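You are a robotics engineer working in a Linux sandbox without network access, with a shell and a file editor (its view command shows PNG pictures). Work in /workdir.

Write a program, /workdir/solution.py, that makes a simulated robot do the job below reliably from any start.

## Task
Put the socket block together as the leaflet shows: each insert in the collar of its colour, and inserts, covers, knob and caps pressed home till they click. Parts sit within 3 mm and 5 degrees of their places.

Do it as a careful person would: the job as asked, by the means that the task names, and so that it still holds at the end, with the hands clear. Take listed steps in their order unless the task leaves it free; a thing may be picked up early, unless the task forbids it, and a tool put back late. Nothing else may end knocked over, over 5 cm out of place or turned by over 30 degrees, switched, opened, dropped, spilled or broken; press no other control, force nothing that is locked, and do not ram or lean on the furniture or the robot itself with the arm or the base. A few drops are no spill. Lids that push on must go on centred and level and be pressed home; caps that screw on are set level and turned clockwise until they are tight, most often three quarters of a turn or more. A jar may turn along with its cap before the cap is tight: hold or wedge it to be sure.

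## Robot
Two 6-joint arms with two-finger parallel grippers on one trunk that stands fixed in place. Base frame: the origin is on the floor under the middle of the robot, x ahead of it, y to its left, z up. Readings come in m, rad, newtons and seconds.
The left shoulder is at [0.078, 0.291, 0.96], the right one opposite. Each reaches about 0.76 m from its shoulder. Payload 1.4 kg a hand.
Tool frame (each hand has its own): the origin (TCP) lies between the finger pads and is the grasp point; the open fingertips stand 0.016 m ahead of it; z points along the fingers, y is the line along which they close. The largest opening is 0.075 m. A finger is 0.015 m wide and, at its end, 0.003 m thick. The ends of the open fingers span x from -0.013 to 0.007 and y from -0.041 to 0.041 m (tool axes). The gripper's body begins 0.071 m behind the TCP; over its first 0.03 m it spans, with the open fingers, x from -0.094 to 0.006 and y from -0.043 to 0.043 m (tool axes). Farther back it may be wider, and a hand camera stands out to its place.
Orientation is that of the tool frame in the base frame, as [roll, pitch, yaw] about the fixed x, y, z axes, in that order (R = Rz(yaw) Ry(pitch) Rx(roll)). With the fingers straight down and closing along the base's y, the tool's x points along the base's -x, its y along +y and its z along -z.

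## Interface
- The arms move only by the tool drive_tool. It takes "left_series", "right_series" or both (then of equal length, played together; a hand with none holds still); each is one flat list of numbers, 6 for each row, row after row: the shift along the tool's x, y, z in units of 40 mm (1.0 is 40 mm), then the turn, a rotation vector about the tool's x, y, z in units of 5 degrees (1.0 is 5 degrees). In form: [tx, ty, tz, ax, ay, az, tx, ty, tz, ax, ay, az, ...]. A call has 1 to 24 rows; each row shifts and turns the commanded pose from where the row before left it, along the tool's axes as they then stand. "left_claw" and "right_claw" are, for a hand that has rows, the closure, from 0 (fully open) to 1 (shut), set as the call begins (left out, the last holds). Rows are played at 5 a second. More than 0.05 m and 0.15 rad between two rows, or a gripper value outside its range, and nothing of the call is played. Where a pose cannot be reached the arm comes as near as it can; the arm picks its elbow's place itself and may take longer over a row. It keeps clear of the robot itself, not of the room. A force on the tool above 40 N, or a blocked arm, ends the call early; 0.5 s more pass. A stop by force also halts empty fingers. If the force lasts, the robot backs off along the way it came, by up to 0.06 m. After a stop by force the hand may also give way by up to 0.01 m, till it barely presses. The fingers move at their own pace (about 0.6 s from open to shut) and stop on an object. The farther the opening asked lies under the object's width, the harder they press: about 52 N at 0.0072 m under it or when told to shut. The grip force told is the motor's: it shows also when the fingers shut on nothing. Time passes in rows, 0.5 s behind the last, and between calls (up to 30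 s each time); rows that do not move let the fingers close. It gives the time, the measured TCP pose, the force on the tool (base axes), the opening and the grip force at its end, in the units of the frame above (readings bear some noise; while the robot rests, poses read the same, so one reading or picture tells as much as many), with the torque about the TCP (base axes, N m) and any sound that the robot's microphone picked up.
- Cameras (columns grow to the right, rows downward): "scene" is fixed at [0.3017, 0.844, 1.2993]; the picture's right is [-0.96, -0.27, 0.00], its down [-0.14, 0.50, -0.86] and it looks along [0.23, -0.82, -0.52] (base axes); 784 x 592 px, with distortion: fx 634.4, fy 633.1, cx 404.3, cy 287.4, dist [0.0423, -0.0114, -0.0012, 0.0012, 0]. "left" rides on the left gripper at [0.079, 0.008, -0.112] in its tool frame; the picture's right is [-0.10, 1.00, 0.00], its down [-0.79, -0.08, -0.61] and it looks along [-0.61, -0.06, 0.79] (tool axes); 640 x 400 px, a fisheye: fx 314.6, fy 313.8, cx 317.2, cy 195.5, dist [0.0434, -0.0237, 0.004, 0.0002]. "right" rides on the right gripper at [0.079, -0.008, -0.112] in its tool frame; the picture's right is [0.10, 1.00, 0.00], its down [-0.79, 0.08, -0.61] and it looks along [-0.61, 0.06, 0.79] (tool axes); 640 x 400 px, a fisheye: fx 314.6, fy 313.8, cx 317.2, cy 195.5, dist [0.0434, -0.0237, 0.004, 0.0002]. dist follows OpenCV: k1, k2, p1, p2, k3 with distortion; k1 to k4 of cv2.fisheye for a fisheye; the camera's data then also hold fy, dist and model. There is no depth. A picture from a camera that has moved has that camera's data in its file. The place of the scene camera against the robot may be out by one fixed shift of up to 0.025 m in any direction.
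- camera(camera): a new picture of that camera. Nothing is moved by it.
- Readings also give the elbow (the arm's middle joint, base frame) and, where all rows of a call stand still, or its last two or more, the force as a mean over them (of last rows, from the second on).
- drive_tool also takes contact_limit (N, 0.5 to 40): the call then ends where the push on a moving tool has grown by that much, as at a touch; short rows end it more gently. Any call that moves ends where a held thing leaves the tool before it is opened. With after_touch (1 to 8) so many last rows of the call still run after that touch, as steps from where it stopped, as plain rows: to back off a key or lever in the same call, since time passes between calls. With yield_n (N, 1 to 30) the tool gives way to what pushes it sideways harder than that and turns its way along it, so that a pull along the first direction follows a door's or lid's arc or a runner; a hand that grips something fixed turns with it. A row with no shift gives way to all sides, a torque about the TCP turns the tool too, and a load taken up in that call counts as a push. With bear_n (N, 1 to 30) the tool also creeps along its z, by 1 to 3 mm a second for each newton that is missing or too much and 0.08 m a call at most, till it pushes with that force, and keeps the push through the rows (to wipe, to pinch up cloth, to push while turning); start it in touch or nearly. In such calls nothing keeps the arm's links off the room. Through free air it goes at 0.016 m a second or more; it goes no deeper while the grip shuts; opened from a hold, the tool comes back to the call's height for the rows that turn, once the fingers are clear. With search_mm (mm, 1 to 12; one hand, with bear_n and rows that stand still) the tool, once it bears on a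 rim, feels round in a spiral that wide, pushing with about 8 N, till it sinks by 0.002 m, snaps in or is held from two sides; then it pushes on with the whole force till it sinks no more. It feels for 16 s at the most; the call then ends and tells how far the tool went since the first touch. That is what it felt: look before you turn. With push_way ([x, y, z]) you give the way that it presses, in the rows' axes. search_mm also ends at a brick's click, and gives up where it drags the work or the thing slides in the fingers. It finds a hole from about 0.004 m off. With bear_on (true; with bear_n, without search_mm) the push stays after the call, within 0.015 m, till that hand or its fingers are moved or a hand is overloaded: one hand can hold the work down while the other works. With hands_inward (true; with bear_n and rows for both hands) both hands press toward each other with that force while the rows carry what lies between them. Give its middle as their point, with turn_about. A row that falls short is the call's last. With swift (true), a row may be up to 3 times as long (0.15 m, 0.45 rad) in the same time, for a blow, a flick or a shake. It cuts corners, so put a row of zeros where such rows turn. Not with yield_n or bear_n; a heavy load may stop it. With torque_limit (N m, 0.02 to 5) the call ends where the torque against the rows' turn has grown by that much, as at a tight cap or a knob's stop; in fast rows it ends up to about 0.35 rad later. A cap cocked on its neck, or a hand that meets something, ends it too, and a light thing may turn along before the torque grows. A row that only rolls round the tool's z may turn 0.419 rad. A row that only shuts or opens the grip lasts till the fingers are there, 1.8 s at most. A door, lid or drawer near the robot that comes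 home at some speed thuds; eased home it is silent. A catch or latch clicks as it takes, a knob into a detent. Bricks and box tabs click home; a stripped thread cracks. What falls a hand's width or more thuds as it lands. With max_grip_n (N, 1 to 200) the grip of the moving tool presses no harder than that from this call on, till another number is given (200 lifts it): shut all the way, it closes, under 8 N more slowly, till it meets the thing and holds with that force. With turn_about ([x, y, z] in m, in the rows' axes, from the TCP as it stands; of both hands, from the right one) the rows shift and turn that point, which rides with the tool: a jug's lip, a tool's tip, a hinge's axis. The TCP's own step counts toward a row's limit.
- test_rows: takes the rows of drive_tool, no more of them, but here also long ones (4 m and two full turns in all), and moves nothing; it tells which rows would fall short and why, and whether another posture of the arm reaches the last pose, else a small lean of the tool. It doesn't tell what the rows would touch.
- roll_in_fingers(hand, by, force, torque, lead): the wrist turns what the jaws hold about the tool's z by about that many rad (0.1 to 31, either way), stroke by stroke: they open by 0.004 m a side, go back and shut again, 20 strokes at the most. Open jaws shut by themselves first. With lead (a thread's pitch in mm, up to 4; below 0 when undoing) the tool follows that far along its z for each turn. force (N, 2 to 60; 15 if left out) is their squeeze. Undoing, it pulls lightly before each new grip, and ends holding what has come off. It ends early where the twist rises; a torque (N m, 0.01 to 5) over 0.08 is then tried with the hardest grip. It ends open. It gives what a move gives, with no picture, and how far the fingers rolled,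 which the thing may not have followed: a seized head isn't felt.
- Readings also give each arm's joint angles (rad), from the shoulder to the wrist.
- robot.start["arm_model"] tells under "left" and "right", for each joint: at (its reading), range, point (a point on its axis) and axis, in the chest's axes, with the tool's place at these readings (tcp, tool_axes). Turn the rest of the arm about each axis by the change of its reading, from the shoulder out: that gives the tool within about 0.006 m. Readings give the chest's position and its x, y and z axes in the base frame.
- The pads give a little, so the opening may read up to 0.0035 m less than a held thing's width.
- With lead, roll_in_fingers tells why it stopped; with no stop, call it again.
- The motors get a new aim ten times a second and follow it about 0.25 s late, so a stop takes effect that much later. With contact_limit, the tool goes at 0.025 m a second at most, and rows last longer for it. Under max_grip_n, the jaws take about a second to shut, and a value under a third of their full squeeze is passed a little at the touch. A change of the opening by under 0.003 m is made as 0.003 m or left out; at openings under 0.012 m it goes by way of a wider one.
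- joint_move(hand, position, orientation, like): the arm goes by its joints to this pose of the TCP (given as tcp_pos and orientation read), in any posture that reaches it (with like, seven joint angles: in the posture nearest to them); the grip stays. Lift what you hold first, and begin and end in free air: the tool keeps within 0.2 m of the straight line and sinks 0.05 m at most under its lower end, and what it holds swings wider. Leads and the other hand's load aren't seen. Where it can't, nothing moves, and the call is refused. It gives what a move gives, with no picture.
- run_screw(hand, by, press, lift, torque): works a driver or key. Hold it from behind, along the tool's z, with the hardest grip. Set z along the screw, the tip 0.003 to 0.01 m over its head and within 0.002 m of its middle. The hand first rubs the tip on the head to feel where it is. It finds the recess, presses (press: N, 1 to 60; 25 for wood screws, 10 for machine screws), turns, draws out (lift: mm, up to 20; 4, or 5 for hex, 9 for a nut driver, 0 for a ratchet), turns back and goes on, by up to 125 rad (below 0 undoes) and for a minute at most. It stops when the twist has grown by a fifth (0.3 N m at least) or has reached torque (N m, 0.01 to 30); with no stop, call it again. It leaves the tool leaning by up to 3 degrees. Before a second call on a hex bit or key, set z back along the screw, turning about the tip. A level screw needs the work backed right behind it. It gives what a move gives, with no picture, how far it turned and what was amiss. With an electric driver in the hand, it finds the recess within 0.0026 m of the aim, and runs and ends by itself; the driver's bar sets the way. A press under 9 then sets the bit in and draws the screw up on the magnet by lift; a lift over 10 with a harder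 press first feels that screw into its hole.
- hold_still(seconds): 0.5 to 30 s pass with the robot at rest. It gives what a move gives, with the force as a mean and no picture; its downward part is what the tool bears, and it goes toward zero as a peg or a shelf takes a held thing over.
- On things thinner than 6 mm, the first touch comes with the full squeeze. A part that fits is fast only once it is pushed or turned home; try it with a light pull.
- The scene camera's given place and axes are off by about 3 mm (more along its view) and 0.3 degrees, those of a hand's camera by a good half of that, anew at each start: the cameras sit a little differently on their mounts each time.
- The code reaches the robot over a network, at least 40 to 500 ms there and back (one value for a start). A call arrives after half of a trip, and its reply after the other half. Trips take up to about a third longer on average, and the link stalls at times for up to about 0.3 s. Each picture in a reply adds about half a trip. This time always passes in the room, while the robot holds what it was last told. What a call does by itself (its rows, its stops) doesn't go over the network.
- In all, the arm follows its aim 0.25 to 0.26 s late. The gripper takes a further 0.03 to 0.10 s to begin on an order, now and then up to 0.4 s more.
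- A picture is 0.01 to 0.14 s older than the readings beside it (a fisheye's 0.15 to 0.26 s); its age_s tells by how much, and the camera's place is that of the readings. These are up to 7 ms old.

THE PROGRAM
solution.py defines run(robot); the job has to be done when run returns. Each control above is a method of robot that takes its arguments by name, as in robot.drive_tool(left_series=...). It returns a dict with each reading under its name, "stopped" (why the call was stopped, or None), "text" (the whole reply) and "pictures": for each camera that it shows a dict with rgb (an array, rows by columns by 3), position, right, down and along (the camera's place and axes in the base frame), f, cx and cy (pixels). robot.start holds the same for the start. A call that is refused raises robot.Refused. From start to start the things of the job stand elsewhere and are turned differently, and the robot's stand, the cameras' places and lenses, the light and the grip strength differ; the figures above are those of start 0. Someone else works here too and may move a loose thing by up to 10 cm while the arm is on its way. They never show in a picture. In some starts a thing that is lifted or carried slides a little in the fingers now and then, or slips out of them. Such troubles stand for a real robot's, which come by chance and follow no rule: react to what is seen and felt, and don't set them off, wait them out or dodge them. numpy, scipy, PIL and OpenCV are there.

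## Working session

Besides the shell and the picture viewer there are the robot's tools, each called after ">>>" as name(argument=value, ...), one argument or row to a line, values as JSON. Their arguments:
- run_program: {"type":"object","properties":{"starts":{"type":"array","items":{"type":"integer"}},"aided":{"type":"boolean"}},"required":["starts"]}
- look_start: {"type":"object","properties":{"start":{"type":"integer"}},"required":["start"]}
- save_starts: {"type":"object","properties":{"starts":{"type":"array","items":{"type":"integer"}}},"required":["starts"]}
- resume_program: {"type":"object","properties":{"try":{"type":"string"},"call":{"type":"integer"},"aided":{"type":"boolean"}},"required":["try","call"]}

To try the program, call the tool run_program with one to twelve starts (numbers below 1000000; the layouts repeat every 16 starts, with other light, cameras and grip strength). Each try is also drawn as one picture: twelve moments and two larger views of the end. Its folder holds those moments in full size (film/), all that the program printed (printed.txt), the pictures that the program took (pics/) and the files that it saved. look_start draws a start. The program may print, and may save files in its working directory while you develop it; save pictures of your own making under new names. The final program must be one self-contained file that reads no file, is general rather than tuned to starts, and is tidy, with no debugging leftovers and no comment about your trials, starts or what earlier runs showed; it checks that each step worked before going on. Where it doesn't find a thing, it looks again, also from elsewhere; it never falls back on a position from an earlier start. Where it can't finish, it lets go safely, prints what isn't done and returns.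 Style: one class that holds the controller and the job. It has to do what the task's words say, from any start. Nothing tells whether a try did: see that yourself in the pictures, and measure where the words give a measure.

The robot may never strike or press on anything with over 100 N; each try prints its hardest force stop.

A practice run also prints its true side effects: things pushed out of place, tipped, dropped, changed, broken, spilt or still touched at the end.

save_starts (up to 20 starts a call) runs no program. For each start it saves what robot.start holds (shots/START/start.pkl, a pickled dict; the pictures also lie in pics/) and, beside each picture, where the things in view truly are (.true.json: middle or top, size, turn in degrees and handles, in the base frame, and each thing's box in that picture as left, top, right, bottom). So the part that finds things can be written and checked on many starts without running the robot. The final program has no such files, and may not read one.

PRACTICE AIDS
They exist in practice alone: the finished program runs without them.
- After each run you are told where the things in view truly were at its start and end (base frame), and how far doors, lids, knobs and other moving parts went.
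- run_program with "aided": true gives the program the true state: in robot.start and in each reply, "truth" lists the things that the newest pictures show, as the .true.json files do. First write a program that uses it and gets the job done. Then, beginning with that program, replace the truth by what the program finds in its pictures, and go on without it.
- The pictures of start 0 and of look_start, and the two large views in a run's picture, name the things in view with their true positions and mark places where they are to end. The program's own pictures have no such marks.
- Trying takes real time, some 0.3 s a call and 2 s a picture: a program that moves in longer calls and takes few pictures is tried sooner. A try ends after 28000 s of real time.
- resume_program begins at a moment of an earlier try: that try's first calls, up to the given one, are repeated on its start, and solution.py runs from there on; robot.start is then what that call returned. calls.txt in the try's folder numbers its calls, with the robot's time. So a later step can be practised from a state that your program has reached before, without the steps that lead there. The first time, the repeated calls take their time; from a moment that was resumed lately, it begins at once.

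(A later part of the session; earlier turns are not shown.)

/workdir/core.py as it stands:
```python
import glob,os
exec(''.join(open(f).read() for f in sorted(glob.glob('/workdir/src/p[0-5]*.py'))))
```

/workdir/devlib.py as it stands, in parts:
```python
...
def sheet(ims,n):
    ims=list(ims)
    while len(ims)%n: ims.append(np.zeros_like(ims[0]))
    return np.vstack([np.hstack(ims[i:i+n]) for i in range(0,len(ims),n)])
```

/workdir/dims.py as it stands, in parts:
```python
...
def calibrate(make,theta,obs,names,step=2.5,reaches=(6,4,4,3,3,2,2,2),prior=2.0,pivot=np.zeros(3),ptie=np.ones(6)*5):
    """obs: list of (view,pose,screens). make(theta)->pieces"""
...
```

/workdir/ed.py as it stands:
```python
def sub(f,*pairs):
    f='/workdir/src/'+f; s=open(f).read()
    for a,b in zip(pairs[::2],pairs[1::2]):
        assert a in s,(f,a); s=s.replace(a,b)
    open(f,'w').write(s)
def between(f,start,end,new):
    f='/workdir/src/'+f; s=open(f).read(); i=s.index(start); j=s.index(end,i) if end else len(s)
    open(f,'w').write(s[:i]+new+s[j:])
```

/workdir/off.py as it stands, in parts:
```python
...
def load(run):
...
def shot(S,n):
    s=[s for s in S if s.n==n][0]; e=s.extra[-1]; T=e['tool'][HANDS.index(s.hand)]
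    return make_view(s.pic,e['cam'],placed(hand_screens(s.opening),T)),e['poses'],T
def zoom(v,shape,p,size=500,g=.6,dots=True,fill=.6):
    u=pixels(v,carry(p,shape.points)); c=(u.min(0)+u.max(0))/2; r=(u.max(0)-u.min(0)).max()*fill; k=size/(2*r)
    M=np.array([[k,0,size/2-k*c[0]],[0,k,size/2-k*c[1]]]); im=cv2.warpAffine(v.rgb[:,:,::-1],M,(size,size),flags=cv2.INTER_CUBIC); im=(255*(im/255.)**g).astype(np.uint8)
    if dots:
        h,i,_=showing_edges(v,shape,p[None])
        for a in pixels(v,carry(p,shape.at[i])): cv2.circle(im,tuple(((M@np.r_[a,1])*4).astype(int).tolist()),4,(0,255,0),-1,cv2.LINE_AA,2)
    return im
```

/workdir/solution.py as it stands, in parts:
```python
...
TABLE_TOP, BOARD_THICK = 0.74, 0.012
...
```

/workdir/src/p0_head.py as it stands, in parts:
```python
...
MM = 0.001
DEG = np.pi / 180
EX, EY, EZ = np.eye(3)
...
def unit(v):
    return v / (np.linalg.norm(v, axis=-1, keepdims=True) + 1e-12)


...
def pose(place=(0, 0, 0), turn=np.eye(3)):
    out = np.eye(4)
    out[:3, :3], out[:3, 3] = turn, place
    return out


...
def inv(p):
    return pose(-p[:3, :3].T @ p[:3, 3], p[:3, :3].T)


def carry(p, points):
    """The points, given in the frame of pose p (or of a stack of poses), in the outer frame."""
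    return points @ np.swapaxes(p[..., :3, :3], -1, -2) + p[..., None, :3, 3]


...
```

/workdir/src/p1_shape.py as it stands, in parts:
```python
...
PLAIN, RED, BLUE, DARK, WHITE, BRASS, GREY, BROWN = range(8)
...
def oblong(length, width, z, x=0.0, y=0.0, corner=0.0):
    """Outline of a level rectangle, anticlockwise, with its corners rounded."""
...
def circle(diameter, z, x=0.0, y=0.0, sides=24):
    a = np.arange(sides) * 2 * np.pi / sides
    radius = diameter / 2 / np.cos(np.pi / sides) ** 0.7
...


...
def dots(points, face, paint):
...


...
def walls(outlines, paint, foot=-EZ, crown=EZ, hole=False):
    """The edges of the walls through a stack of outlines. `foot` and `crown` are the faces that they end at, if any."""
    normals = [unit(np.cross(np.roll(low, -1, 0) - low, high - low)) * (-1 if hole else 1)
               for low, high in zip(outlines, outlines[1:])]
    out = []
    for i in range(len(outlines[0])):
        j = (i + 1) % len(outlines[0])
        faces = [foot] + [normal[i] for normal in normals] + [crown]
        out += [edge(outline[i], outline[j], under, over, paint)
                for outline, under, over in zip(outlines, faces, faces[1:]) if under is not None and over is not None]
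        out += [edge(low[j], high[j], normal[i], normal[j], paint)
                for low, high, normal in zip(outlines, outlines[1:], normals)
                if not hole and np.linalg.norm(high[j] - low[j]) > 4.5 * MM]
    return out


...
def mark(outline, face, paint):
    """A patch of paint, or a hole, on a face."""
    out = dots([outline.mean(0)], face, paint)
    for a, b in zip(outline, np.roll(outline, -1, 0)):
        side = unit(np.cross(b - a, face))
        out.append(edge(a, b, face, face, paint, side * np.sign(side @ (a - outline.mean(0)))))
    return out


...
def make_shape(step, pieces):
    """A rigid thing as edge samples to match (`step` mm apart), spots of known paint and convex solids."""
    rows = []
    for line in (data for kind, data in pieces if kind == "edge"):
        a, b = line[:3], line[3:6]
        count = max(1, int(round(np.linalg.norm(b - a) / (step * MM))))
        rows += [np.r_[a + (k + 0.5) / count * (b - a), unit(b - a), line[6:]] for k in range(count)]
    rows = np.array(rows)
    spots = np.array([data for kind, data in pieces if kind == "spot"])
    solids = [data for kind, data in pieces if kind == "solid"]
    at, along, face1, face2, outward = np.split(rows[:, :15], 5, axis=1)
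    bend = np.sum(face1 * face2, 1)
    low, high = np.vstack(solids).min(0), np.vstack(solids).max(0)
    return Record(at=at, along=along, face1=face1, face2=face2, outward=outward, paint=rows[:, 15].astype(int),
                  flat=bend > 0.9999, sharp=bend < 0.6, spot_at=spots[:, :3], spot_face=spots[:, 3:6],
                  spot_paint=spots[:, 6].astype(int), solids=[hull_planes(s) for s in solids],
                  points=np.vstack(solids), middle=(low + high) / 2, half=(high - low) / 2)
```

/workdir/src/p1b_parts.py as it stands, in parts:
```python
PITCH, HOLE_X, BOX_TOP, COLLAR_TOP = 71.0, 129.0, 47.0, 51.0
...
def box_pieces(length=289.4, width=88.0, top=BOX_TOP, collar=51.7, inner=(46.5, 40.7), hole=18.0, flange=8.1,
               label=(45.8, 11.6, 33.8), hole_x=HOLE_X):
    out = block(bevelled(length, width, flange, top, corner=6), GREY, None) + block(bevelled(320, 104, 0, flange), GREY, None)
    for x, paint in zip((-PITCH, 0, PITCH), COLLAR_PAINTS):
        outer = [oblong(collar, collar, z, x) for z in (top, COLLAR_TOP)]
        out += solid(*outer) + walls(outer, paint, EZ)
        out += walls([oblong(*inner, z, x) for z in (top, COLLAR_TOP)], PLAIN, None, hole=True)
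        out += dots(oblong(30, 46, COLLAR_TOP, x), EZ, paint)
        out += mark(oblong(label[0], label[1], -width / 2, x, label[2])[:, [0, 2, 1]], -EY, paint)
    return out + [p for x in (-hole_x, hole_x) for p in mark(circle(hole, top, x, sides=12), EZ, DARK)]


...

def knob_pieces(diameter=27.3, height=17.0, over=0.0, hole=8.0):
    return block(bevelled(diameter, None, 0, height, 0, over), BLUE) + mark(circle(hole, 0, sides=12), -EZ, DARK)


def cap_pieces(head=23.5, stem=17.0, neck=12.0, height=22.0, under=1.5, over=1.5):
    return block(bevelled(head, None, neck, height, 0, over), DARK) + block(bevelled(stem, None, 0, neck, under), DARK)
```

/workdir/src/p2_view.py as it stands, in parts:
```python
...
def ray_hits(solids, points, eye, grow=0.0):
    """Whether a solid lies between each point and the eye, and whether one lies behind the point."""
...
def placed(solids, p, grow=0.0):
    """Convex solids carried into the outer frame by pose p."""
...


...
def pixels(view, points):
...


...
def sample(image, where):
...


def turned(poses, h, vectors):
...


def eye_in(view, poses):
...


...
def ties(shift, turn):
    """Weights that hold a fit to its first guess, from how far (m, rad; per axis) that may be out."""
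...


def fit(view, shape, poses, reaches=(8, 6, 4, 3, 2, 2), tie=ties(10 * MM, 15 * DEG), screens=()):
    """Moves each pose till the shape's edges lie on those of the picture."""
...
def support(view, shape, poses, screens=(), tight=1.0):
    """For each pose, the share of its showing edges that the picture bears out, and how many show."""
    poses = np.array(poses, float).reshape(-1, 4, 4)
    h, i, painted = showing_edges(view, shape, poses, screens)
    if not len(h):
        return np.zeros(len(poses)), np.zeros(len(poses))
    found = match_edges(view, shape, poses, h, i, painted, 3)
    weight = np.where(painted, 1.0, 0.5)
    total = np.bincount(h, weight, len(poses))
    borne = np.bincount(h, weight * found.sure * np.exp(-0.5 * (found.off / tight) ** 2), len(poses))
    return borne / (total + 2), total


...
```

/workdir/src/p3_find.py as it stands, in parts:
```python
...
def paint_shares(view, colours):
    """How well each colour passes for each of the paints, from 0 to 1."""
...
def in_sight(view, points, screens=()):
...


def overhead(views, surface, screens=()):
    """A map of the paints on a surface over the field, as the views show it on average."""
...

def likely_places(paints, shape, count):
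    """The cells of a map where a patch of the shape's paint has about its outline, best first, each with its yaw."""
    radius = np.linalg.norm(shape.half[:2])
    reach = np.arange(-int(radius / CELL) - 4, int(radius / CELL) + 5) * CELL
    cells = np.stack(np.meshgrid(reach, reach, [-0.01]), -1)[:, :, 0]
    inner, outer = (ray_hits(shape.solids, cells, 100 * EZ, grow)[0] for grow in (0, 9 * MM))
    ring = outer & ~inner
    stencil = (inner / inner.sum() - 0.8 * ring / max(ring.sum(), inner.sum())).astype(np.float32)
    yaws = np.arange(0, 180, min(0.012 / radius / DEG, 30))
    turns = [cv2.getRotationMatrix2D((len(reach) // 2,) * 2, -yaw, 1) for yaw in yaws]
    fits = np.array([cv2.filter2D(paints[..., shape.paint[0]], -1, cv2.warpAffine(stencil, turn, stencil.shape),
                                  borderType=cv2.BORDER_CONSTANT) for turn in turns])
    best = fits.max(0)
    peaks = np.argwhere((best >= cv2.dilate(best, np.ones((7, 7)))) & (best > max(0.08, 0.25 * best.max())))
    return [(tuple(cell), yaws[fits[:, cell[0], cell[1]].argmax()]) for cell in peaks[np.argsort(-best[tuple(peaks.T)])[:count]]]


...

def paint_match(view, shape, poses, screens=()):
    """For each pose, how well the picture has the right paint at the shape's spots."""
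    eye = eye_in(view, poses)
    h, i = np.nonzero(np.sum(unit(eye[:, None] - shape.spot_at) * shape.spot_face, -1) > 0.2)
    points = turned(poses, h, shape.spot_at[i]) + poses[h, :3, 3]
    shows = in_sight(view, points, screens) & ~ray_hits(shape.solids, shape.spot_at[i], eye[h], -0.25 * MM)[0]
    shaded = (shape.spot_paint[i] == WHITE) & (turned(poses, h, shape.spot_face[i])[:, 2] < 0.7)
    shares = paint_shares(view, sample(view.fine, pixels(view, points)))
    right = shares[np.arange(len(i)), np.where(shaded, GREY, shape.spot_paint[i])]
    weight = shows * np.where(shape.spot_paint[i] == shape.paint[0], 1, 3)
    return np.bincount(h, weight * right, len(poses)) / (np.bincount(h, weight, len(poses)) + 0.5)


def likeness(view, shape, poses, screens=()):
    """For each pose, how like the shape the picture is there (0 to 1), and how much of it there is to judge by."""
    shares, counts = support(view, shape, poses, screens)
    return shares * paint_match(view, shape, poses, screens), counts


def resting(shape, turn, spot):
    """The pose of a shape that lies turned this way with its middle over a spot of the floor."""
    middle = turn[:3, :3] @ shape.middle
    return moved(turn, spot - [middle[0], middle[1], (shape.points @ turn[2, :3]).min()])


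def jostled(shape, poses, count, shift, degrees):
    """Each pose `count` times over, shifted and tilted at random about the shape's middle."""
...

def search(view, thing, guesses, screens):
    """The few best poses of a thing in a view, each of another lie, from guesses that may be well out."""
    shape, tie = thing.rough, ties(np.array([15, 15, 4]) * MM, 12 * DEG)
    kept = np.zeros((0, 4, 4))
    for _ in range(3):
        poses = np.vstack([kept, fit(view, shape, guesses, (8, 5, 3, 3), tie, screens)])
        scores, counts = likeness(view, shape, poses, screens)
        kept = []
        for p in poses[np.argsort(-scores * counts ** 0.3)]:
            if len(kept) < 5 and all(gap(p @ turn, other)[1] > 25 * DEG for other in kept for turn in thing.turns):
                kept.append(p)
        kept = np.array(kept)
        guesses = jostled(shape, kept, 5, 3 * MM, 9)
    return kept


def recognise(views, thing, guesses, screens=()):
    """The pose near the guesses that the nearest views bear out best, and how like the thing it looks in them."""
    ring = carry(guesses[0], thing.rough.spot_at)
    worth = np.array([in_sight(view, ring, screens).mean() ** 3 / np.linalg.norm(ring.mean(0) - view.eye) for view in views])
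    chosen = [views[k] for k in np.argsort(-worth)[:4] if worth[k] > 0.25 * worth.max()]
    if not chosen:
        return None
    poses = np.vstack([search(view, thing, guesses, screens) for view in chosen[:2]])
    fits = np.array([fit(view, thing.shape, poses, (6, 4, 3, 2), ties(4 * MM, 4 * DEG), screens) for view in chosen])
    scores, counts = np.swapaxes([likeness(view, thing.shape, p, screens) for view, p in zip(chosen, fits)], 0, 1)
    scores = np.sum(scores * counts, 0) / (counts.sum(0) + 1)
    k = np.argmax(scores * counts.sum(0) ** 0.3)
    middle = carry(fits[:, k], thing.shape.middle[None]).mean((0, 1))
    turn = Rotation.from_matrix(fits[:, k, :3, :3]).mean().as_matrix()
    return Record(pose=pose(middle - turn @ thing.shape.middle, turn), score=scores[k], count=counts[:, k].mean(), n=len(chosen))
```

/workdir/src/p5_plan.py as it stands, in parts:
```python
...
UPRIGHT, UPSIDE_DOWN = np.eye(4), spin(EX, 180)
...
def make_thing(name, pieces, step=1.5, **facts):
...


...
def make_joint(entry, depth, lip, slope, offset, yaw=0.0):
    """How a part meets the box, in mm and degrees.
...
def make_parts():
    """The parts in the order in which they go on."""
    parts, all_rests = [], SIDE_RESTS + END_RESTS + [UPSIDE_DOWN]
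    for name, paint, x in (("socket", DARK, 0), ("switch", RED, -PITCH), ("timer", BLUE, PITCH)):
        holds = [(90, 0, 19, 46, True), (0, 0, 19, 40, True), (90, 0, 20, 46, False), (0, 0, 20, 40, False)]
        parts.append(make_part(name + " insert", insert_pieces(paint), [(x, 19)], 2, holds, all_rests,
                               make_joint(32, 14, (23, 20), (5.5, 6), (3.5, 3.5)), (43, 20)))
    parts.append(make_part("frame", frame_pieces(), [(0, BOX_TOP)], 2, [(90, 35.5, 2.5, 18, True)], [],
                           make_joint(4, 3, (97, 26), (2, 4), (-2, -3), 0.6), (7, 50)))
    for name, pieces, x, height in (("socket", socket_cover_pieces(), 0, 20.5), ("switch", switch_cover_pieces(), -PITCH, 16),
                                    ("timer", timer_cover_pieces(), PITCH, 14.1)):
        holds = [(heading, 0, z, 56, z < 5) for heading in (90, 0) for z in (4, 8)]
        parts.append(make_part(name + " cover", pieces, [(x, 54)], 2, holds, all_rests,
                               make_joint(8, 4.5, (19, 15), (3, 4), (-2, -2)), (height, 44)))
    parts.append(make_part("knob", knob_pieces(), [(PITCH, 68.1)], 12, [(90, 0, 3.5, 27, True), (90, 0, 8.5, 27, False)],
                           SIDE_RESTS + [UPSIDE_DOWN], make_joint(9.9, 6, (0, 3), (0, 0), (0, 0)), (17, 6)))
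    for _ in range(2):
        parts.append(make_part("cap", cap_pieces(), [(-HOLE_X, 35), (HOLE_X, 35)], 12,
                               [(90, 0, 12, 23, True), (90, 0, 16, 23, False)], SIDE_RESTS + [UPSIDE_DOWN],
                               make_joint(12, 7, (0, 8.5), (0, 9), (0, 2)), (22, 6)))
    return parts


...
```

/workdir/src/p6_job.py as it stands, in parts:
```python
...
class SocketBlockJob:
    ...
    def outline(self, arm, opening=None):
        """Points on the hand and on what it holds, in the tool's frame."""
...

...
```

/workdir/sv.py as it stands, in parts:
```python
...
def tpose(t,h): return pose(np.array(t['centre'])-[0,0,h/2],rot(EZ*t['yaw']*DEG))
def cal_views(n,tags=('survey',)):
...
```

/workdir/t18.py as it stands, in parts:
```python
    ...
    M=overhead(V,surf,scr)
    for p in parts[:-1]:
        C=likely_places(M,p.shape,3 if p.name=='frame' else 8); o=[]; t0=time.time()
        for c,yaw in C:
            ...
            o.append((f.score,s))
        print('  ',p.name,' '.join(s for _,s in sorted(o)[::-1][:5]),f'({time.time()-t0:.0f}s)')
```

View /workdir/v/s.png

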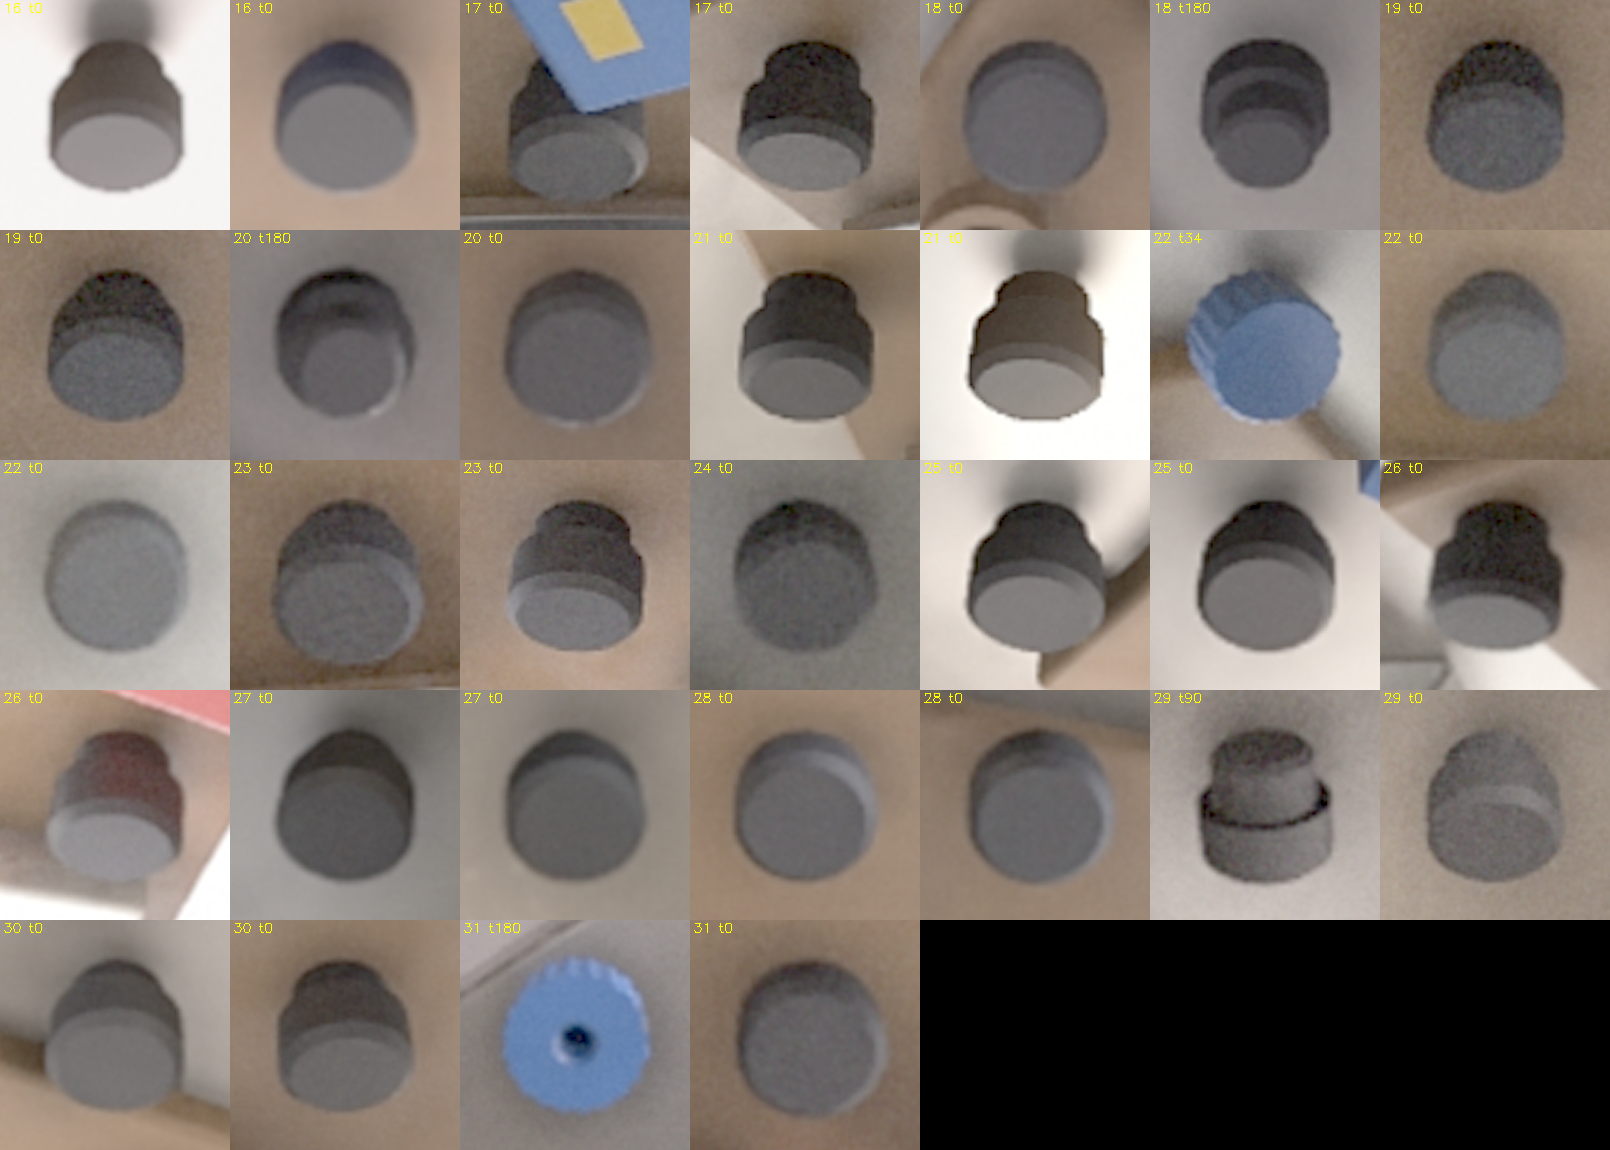

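```bash
cd /workdir && sed -i 's/sharp=bend < 0.6/sharp=bend < 0.75/' src/p1_shape.py && cat > t23.py <<'E'
from sv import *
from dims import calibrate
obs=pickle.load(open('v/small.pkl','rb'))
for js,make,th,names in(([8,9],lambda t:cap_pieces(t[0],t[1],t[2],22,0,t[3]),[23.5,17,12,1.5],'head stem neck over'),([8,9],lambda t:cap_pieces(t[0],t[1],t[2],t[4],t[5],t[3]),[23.5,17,12,1.5,22,1.],'head stem neck over height under'),([7],lambda t:knob_pieces(t[0],t[1]),[27.3,17],'d h')):
    O=[]; sh=make_shape(1.5,make(th))
    for j,n,v,P,t in obs:
        if j not in js or t['tilt'] not in(0,180): continue
        m=carry(P,sh.middle[None])[0]; R=UPSIDE_DOWN if t['tilt'] else UPRIGHT; d=m-v.eye; m=v.eye+d*(t['centre'][2]-v.eye[2])/d[2]
        g=pose(m)@R@pose(-sh.middle); g=fit(v,sh,g,(4,3,3,2),ties(np.array([10,10,1])*MM,.3*DEG))[0]
        if support(v,sh,g)[0]>.45: O.append((v,g,()))
    calibrate(make,th,O,names.split(),step=1.5,reaches=(3,3,2,2,2,2),pivot=sh.middle,ptie=np.array([5,5,1,.3,.3,.3]))
E
python3 t23.py
```

```text
head=23.91±0.05  stem=16.62±0.14  neck=9.94±0.10  over=2.00±0.03
support [0.81 0.79 0.74 0.71 0.76 0.79 0.8  0.7  0.74 0.81 0.82 0.67 0.75 0.58 0.78 0.77 0.62 0.79 0.76 0.78 0.79 0.74 0.72 0.75 0.7  0.77 0.64]
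head=23.83±0.05  stem=17.77±0.12  neck=10.05±0.15  over=1.99±0.03  height=22.06±0.12  under=1.51±0.13
support [0.83 0.8  0.8  0.73 0.81 0.81 0.82 0.68 0.75 0.86 0.87 0.7  0.75 0.61 0.84 0.78 0.68 0.82 0.82 0.64 0.8  0.8  0.75 0.73 0.78 0.73 0.82 0.64]
d=27.45±0.08  h=16.31±0.14
support [0.81 0.89 0.86 0.82 0.74 0.8  0.84 0.85 0.85 0.77 0.87 0.83 0.6  0.86 0.82]
```

```bash
cd /workdir && python3 - <<'E'
from off import *
st,S=load('runs/022_start14')
for s in S[-12:]:
    print(s.n,s.tag,[(t['centre'],t['foot_top_z'],t['tilt']) for t in s.truth if 'cap' in t['name'] or 'knob' in t['name']])
parts=make_parts()
ims=[]
for s in S:
    if s.tag=='cap' and s.extra:
        v,P,T=shot(S,s.n); p=T@pose((0,0,.012))
        ims.append(zoom(v,parts[-1].shape,p,320,.5,False,1.1))
cv2.imwrite('v/s.png',sheet(ims[:15],5))
E
ls runs/022_start14/
```

```text
calls.txt
cp_181.pkl
cp_215.pkl
cp_251.pkl
cp_285.pkl
cp_323.pkl
cp_356.pkl
dev.log
film
film.png
pics
printed.txt
shots.pkl
solution.py
v148.jpg
v150.jpg
v154.jpg
v156.jpg
v158.jpg
v165.jpg
v170.jpg
v183.jpg
v185.jpg
v189.jpg
v191.jpg
v193.jpg
v200.jpg
v205.jpg
v217.jpg
v219.jpg
v224.jpg
v226.jpg
v228.jpg
v235.jpg
v240.jpg
v253.jpg
v255.jpg
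v259.jpg
v261.jpg
v263.jpg
v270.jpg
v275.jpg
v288.jpg
v290.jpg
v294.jpg
v296.jpg
v298.jpg
v305.jpg
v310.jpg
v326.jpg
v328.jpg
v332.jpg
v335.jpg
v337.jpg
v344.jpg
v349.jpgTraceback (most recent call last):
  File "<stdin>", line 4, in <module>
TypeError: 'NoneType' object is not iterable
```

View /workdir/v/s.png

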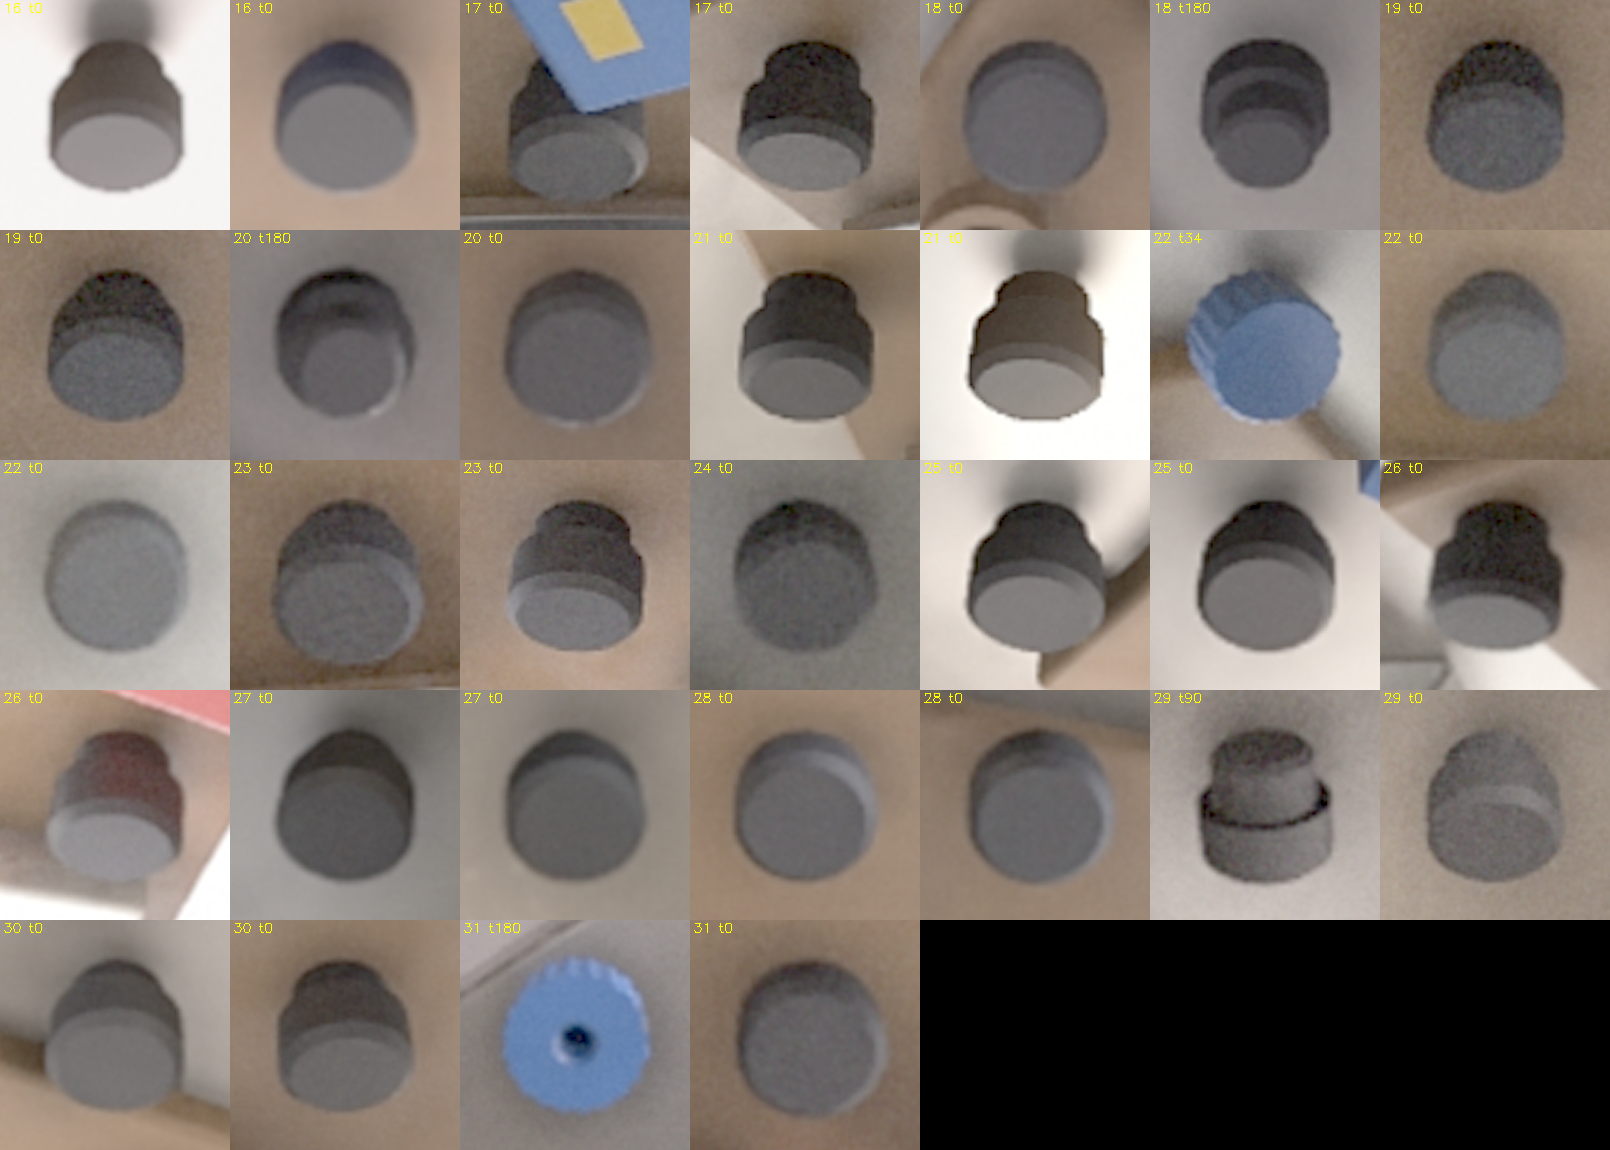

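```bash
cd /workdir && python3 - <<'E'
from ed import *
sub('p1b_parts.py','diameter=27.3, height=17.0','diameter=27.5, height=16.6','head=23.5, stem=17.0, neck=12.0, height=22.0, under=1.5, over=1.5','head=23.9, stem=17.6, neck=10.0, height=22.0, under=1.5, over=2.0',
'        out += dots(oblong(30, 46, COLLAR_TOP, x), EZ, paint)\n','')
sub('p5_plan.py','[(-HOLE_X, 35), (HOLE_X, 35)]','[(-HOLE_X, 37), (HOLE_X, 37)]','[(90, 0, 12, 23, True), (90, 0, 16, 23, False)]','[(90, 0, 10.5, 23, True), (90, 0, 15, 23, False)]','make_joint(12, 7, (0, 8.5)','make_joint(10, 6.5, (0, 8.5)')
sub('p1_shape.py','    out = dots([outline.mean(0)], face, paint)\n','    out = []\n',
'''    spots = np.array([data for kind, data in pieces if kind == "spot"])''','''    spots = np.array([data for kind, data in pieces if kind == "spot" and data[6] == rows[0, 15]])''',
'''spot_face=spots[:, 3:6],
                  spot_paint=spots[:, 6].astype(int), solids=''','''spot_face=spots[:, 3:6],
                  solids=''')
sub('p2_view.py','weight = np.where(painted, 1.0, 0.5)','weight = np.where(painted, 1.0 + shape.flat[i], 0.5)')
between('p3_find.py','def paint_match','def resting','''def paint_match(view, shape, poses, screens=()):
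    """For each pose, how well the picture has the shape's paint at its spots."""
    eye = eye_in(view, poses)
    h, i = np.nonzero(np.sum(unit(eye[:, None] - shape.spot_at) * shape.spot_face, -1) > 0.2)
    points = turned(poses, h, shape.spot_at[i]) + poses[h, :3, 3]
    shows = in_sight(view, points, screens) & ~ray_hits(shape.solids, shape.spot_at[i], eye[h], -0.25 * MM)[0]
    shaded = (shape.paint[0] == WHITE) & (turned(poses, h, shape.spot_face[i])[:, 2] < 0.7)
    shares = paint_shares(view, sample(view.fine, pixels(view, points)))
    right = np.where(shaded, shares[:, GREY], shares[:, shape.paint[0]])
    return np.bincount(h, shows * right, len(poses)) / (np.bincount(h, shows, len(poses)) + 0.2)


def evidence(view, thing, shape, poses, screens=()):
    """For each pose, how much of the picture speaks for the thing lying so, and the most that could."""
    shares, counts = support(view, shape, poses, screens)
    lean = np.max([poses[:, 2, :3] @ rest[2, :3] for rest in thing.rests], axis=0)
    usual = 1 - 0.05 * (1 - poses[:, 2, 2]) - 0.08 * np.minimum((1 - lean) / 0.03, 1)
    return counts * (shares - 0.3) / 0.7 * np.sqrt(paint_match(view, shape, poses, screens)) * usual, counts


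''')
between('p3_find.py','def search(',None,'''def search(view, thing, guesses, screens):
    """The few best poses of a thing in a view, each of another lie, from guesses that may be well out."""
    shape, tie = thing.rough, ties(np.array([15, 15, 4]) * MM, 12 * DEG)
    kept = np.zeros((0, 4, 4))
    for _ in range(3):
        poses = np.vstack([kept, fit(view, shape, guesses, (8, 5, 3, 3), tie, screens)])
        poses = poses[np.argsort(-evidence(view, thing, shape, poses, screens)[0])]
        kept = []
        while len(poses) and len(kept) < 4:
            kept.append(poses[0])
            alike = np.einsum("hij,tij->ht", poses[:, :3, :3], (poses[0] @ thing.turns)[:, :3, :3]).max(1)
            poses = poses[alike < 1 + 2 * np.cos(25 * DEG)]
        kept = np.array(kept)
        guesses = jostled(shape, kept, 5, 3 * MM, 9)
    return kept


def recognise(views, thing, guesses, screens=()):
    """The pose near the guesses that the nearest views bear out best, with the evidence for it and its score."""
    spots = carry(guesses[0], thing.rough.spot_at)
    worth = np.array([in_sight(view, spots, screens).mean() ** 3 / np.linalg.norm(spots.mean(0) - view.eye) for view in views])
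    chosen = [views[k] for k in np.argsort(-worth)[:3] if worth[k] >= 0.25 * worth.max()]
    poses = np.vstack([search(view, thing, guesses, screens) for view in chosen[:2]])
    fits = np.array([fit(view, thing.shape, poses, (6, 4, 3, 2), ties(4 * MM, 4 * DEG), screens) for view in chosen])
    gains, counts = np.swapaxes([evidence(view, thing, thing.shape, p, screens) for view, p in zip(chosen, fits)], 0, 1)
    k = gains.sum(0).argmax()
    weights = np.maximum(gains[:, k], 1) ** 2
    middle = np.average(carry(fits[:, k], thing.shape.middle[None])[:, 0], 0, weights)
    turn = Rotation.from_matrix(fits[:, k, :3, :3]).mean(weights).as_matrix()
    return Record(pose=pose(middle - turn @ thing.shape.middle, turn), gain=gains[:, k].mean(),
                  score=gains[:, k].sum() / (counts[:, k].sum() + 0.1 * len(thing.shape.at) * 0 + 1))
''')
s=open('t18.py').read().replace('f.count','f.gain').replace("3 if p.name=='frame' else 8","2 if p.name=='frame' else 6").replace("for p in parts[:-1]:","for p in [parts[3]]+parts[:3]+parts[4:-1]:").replace("        print('  ',p.name,","        if p.name=='frame': M=overhead(V,surf,scr+placed(p.shape.solids,tpose([t for t in T if t['name']=='cover frame'][0],.007),4*MM))\n        print('  ',p.name,").replace("[::-1][:5]","[::-1][:4]")
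open('t18.py','w').write(s)
E
time (python3 t18.py 20 31 17 > v/a.txt & python3 t18.py 22 29 19 >v/b.txt; wait); cat v/a.txt v/b.txt
```

```text
20 board [-4. -2.  0.] 179 1.6
   frame **0.67/628 d2 t0:0 y-0** 0.24/235 (2s)
   socket insert 0.19/38 0.18/35 0.18/38 0.17/42 (8s)
   switch insert **0.72/238 d5 t1:0 y-0** (1s)
   timer insert **0.27/63 d8 t171:26 y3** -0.00/-1tinob (3s)
   socket cover **0.84/313 d2 t0:0 y-0** 0.20/76tiver 0.12/48swver 0.02/4 (4s)
   switch cover **0.74/230 d2 t1:0 y-0** 0.53/155tiver 0.49/148sover 0.16/28 (4s)
   timer cover **0.48/199 d1 t17:16 y-0** 0.31/118sover 0.26/44 0.21/87swver (5s)
   knob **0.85/68 d8 t4:0** 0.26/18tiert 0.21/18tiert 0.15/14tiert (1s)
   cap **0.56/59 d5 t1:0** **0.54/65 d2 t179:180** 0.15/15 0.13/13 (3s)
31 board [-11.   1.   0.] 1 1.0
   frame **0.76/696 d3 t0:0 y-0** 0.27/254 (2s)
   socket insert 0.27/54 0.13/30 0.13/46 0.11/31 (5s)
   switch insert **0.62/223 d3 t1:0 y0** **0.61/203 d3 t1:0 y0** (2s)
   timer insert **0.72/262 d2 t1:0 y-0** -0.05/-12tinob (2s)
   socket cover 0.31/116tiver 0.13/48swver 0.01/2 -0.12/-45 (5s)
   switch cover **0.62/186 d5 t19:17 y-0** 0.60/181tiver 0.03/9 0.02/9 (4s)
   timer cover **0.62/259 d5 t1:0 y90** 0.14/53swver 0.02/5 -0.15/-34 (5s)
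   knob **0.86/68 d10 t1:180** 0.23/19tiert 0.23/17brard 0.21/16brard (1s)
   cap **0.50/55 d6 t3:0** **0.49/59 d7 t172:180** 0.09/10 0.07/7coame (3s)
17 board [-22.  -7.   0.] 178 1.0
   frame **0.65/611 d2 t0:0 y0** 0.27/256 (1s)
   socket insert 0.10/27 0.09/25 0.09/25 0.09/22 (6s)
   switch insert **0.64/239 d2 t1:0 y0** (1s)
   timer insert **0.75/282 d2 t1:0 y1** -0.00/-1tinob (2s)
   socket cover **0.80/299 d5 t1:0 y1** 0.23/38 0.23/80tiver 0.08/31swver (6s)
   switch cover **0.71/216 d3 t0:0 y0** 0.43/124tiver 0.36/139sover 0.26/25 (7s)
   timer cover **0.52/208 d6 t11:11 y-88** 0.36/138sover 0.19/78swver -0.03/-6 (7s)
   knob **0.87/70 d8 t4:0** 0.24/25tiert 0.18/14tiert 0.14/11tiert (1s)
   cap **0.59/60 d8 t3:0** **0.35/38 d4 t1:0** 0.16/17 0.09/6 (3s)
22 board [-9. -1.  0.] 1 1.0
   frame **0.61/570 d1 t0:0 y0** 0.28/270 (2s)
   socket insert 0.10/39 0.10/37 0.09/36 0.09/36 (5s)
   switch insert **0.63/217 d1 t0:0 y1** (1s)
   timer insert **0.69/246 d3 t0:0 y1** **0.69/246 d3 t0:0 y1** -0.03/-8tinob (2s)
   socket cover **0.85/321 d2 t0:0 y0** 0.14/55tiver 0.12/46swver -0.07/-17 (5s)
   switch cover **0.61/196 d2 t2:0 y-1** 0.57/177tiver 0.46/142sover -0.05/-14 (5s)
   timer cover **0.62/261 d4 t1:0 y-89** 0.29/112sover 0.13/49swver 0.01/1 (6s)
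   knob **0.72/58 d10 t37:34** 0.22/16tiert 0.20/17tiert 0.18/14tiert (1s)
   cap **0.62/67 d3 t8:0** **0.36/40 d2 t2:0** 0.19/9 0.16/18 (3s)
29 board [-14. -14.   0.] 0 1.0
   frame **0.57/550 d4 t1:0 y1** 0.30/255 (1s)
   socket insert 0.10/23 0.10/24 0.09/35 0.08/21 (6s)
   switch insert **0.35/84 d8 t101:0 y4** **0.33/82 d6 t81:0 y2** (2s)
   timer insert **0.44/112 d9 t155:27 y0** **0.14/53 d9 t4:27 y-16** 0.01/3tinob (4s)
   socket cover **0.85/323 d6 t1:0 y1** 0.20/78tiver 0.12/45swver 0.06/12 (7s)
   switch cover **0.59/188 d7 t2:0 y1** 0.47/138tiver 0.45/131sover -0.00/-1 (6s)
   timer cover **0.49/204 d8 t1:0 y-89** 0.29/109sover 0.11/47swver 0.09/11 (7s)
   knob **0.86/69 d10 t3:0** 0.18/15tiert 0.17/15tiert 0.16/14tiert (1s)
   cap **0.66/68 d10 t0:0** **0.50/50 d9 t89:90** 0.13/15 0.11/11coame (3s)
19 board [-12.  -3.   0.] 179 1.4
   frame **0.46/441 d11 t1:0 y0** 0.15/139 (2s)
   socket insert **0.48/169 d2 t89:90 y-0** 0.07/23 -0.03/-8 -0.04/-12 (6s)
   switch insert **0.52/193 d3 t1:0 y0** (1s)
   timer insert **0.68/250 d1 t1:0 y0** -0.03/-7tinob (2s)
   socket cover **0.59/221 d4 t1:0 y0** 0.18/68tiver 0.17/64swver -0.07/-21 (5s)
   switch cover **0.71/210 d3 t0:0 y1** 0.45/138sover 0.44/133tiver -0.04/-12 (4s)
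   timer cover **0.44/183 d5 t1:0 y2** 0.20/74sover 0.19/77swver -0.05/-20 (5s)
   knob **0.83/63 d9 t4:0** 0.17/13tiert 0.12/9tiert 0.09/8tiert (1s)
   cap **0.64/71 d3 t1:0** **0.61/67 d3 t2:0** 0.08/9 0.07/7 (3s)
real	1m44.062s
user	3m23.974s
sys	0m0.542s
```

```bash
cd /workdir && cat > t24.py <<'E'
from sv import *
BOX=make_thing('box',box_pieces(),3); ims=[]; parts=make_parts(); out={}
for n in range(16,32):
    V,B,T=cal_views(n); scr=placed(BOX.shape.solids[:2],B,3*MM)
    g=tpose([t for t in T if t['name']=='brown parts board'][0],.023); scr+=placed(parts[3].shape.solids,tpose([t for t in T if t['name']=='cover frame'][0],.007),4*MM)
    on=(np.abs(carry(inv(g),FIELD)[...,:2])<(.25,.14)).all(-1); floor=FIELD+BOARD_THICK*on[...,None]*EZ; surf=floor+.014*EZ
    M=overhead(V,surf,scr); im=(255*M[...,[DARK]*3]).astype(np.uint8); print(n,end=' ')
    for p,nm in((parts[0],'socket insert'),(parts[-1],'blanking cap'),(parts[4],'socket cover'),(parts[6],'timer cover')):
        C=likely_places(M,p.shape,20)
        for t in [t for t in T if t['name']==nm]:
            d=np.array([np.linalg.norm(surf[c][:2]-t['centre'][:2]) for c,y in C]); k=np.flatnonzero(d<.025); print(f"{nm[:2]}{nm[-3:]} {k[0] if len(k) else '-'}",end=' ')
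        if p is parts[0]:
            for c,y in C[:6]: cv2.circle(im,(int(c[1]),int(c[0])),9,(0,0,255))
    print(); ims.append(im)
cv2.imwrite('v/s.png',sheet(ims[:8],8))
E
python3 t24.py
```

```text
16 soert 8 Traceback (most recent call last):
  File "/workdir/t24.py", line 13, in <module>
    for c,y in C[:6]: cv2.circle(im,(int(c[1]),int(c[0])),9,(0,0,255))
                      ~~~~~~~~~~^^^^^^^^^^^^^^^^^^^^^^^^^^^^^^^^^^^^^^
cv2.error: OpenCV(4.12.0) :-1: error: (-5:Bad argument) in function 'circle'
> Overload resolution failed:
>  - Layout of the output array img is incompatible with cv::Mat
>  - Expected Ptr<cv::UMat> for argument 'img'
```

View /workdir/v/s.png

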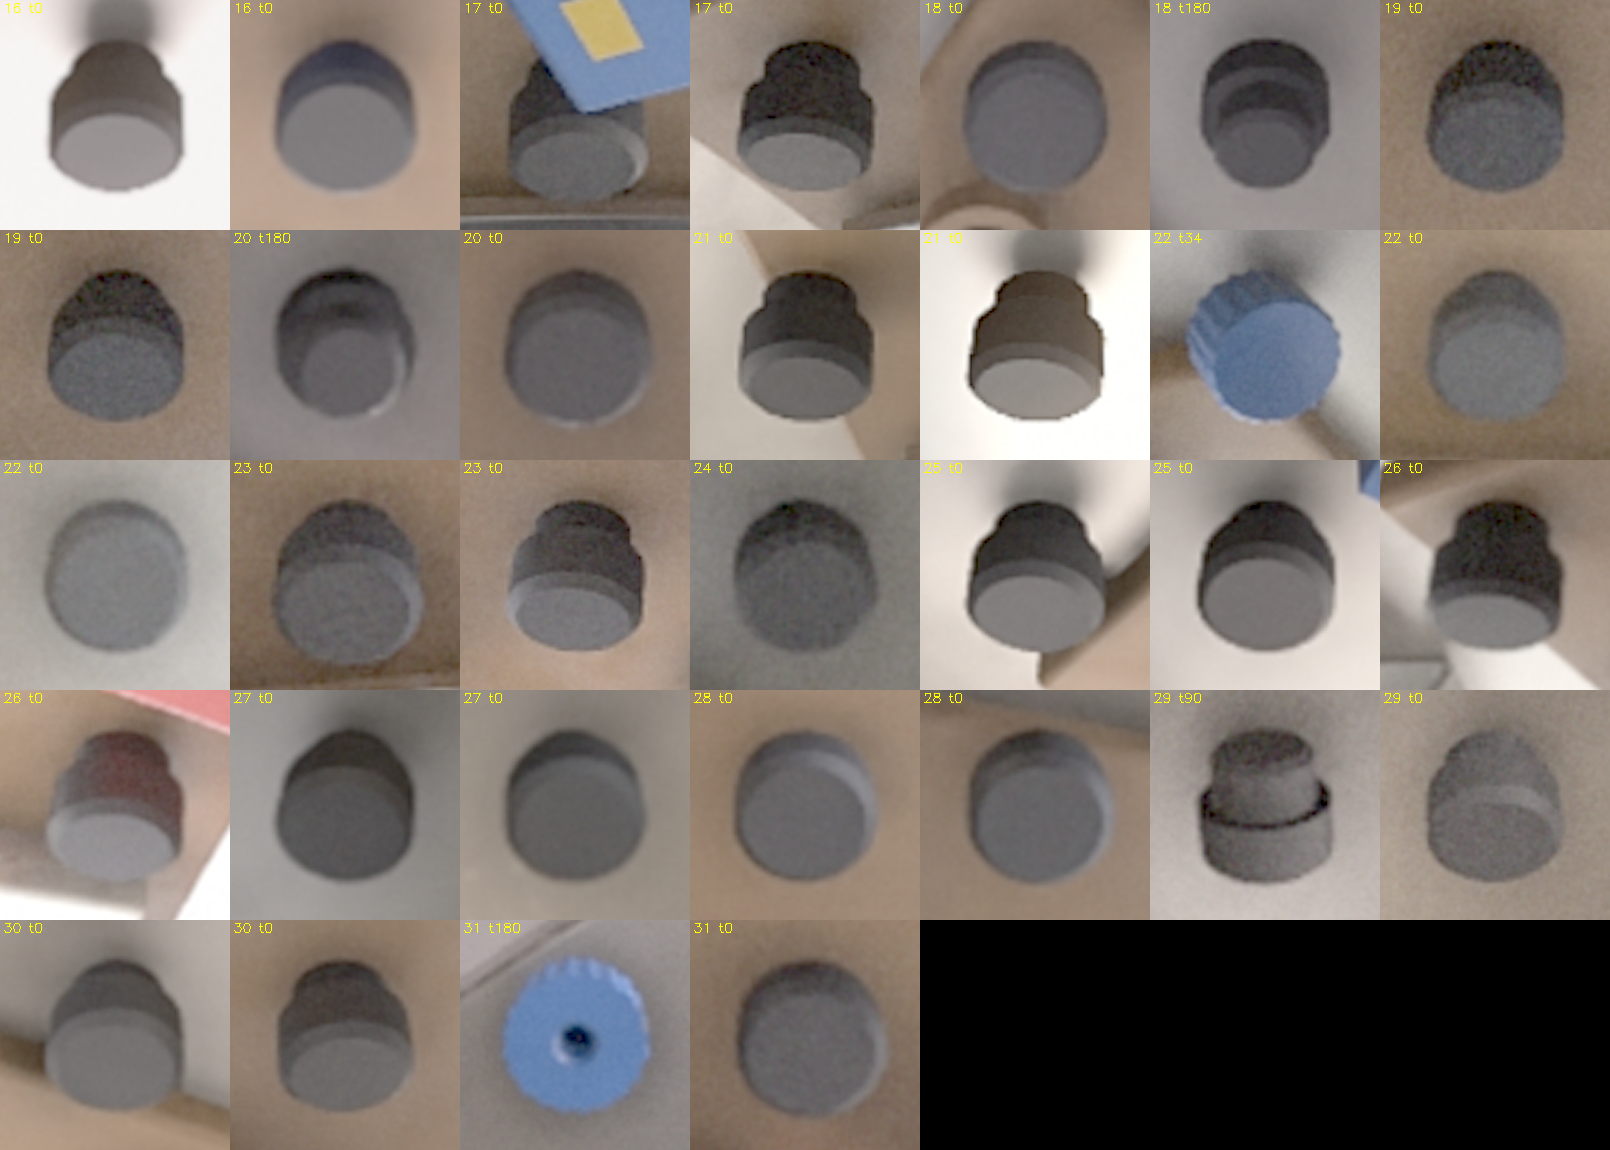

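```bash
cd /workdir && python3 - <<'E'
from ed import *
sub('p3_find.py','''stencil.shape),
                                  borderType=cv2.BORDER_CONSTANT) for turn in turns])''','''stencil.shape))
                     for turn in turns])''','def likely_places(paints, shape, count):','def likely_places(paints, shape, count, allowed=True):','best = fits.max(0)\n','best = fits.max(0) * allowed\n',
'0.8 * ring / max(ring.sum(), inner.sum())','ring / max(ring.sum(), inner.sum())')
E
sed -i 's/im=(255\*M\[...,\[DARK\]\*3\]).astype(np.uint8)/im=(255*M[...,[DARK]*3]).astype(np.uint8).copy()/' t24.py; python3 t24.py
```

```text
16 soert 13 blcap 0 blcap 5 sover 1 tiver 2 
17 soert 14 blcap 15 blcap 4 sover 2 tiver 1 
18 soert - blcap 14 blcap 4 sover 2 tiver 1 
19 soert 6 blcap 3 blcap 2 sover 1 tiver 2 
20 soert - blcap 17 blcap 9 sover 2 tiver 1 
21 soert 0 blcap 1 blcap 0 sover 2 tiver 0 
22 soert 14 blcap 14 blcap 2 sover 2 tiver 1 
23 soert 5 blcap 0 blcap 1 sover 2 tiver 1 
24 soert 0 blcap 0 blcap 1 sover 2 tiver 1 
25 soert 7 blcap 1 blcap 0 sover 1 tiver 2 
26 soert 1 blcap 0 blcap 1 sover 2 tiver 1 
27 soert 6 blcap 1 blcap 0 sover 2 tiver 0 
28 soert - blcap 3 blcap 8 sover 4 tiver 3 
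29 soert 18 blcap 2 blcap 0 sover 1 tiver 2 
30 soert 1 blcap 1 blcap 0 sover 2 tiver 0 
31 soert - blcap 11 blcap 0 sover 6 tiver 0 
```

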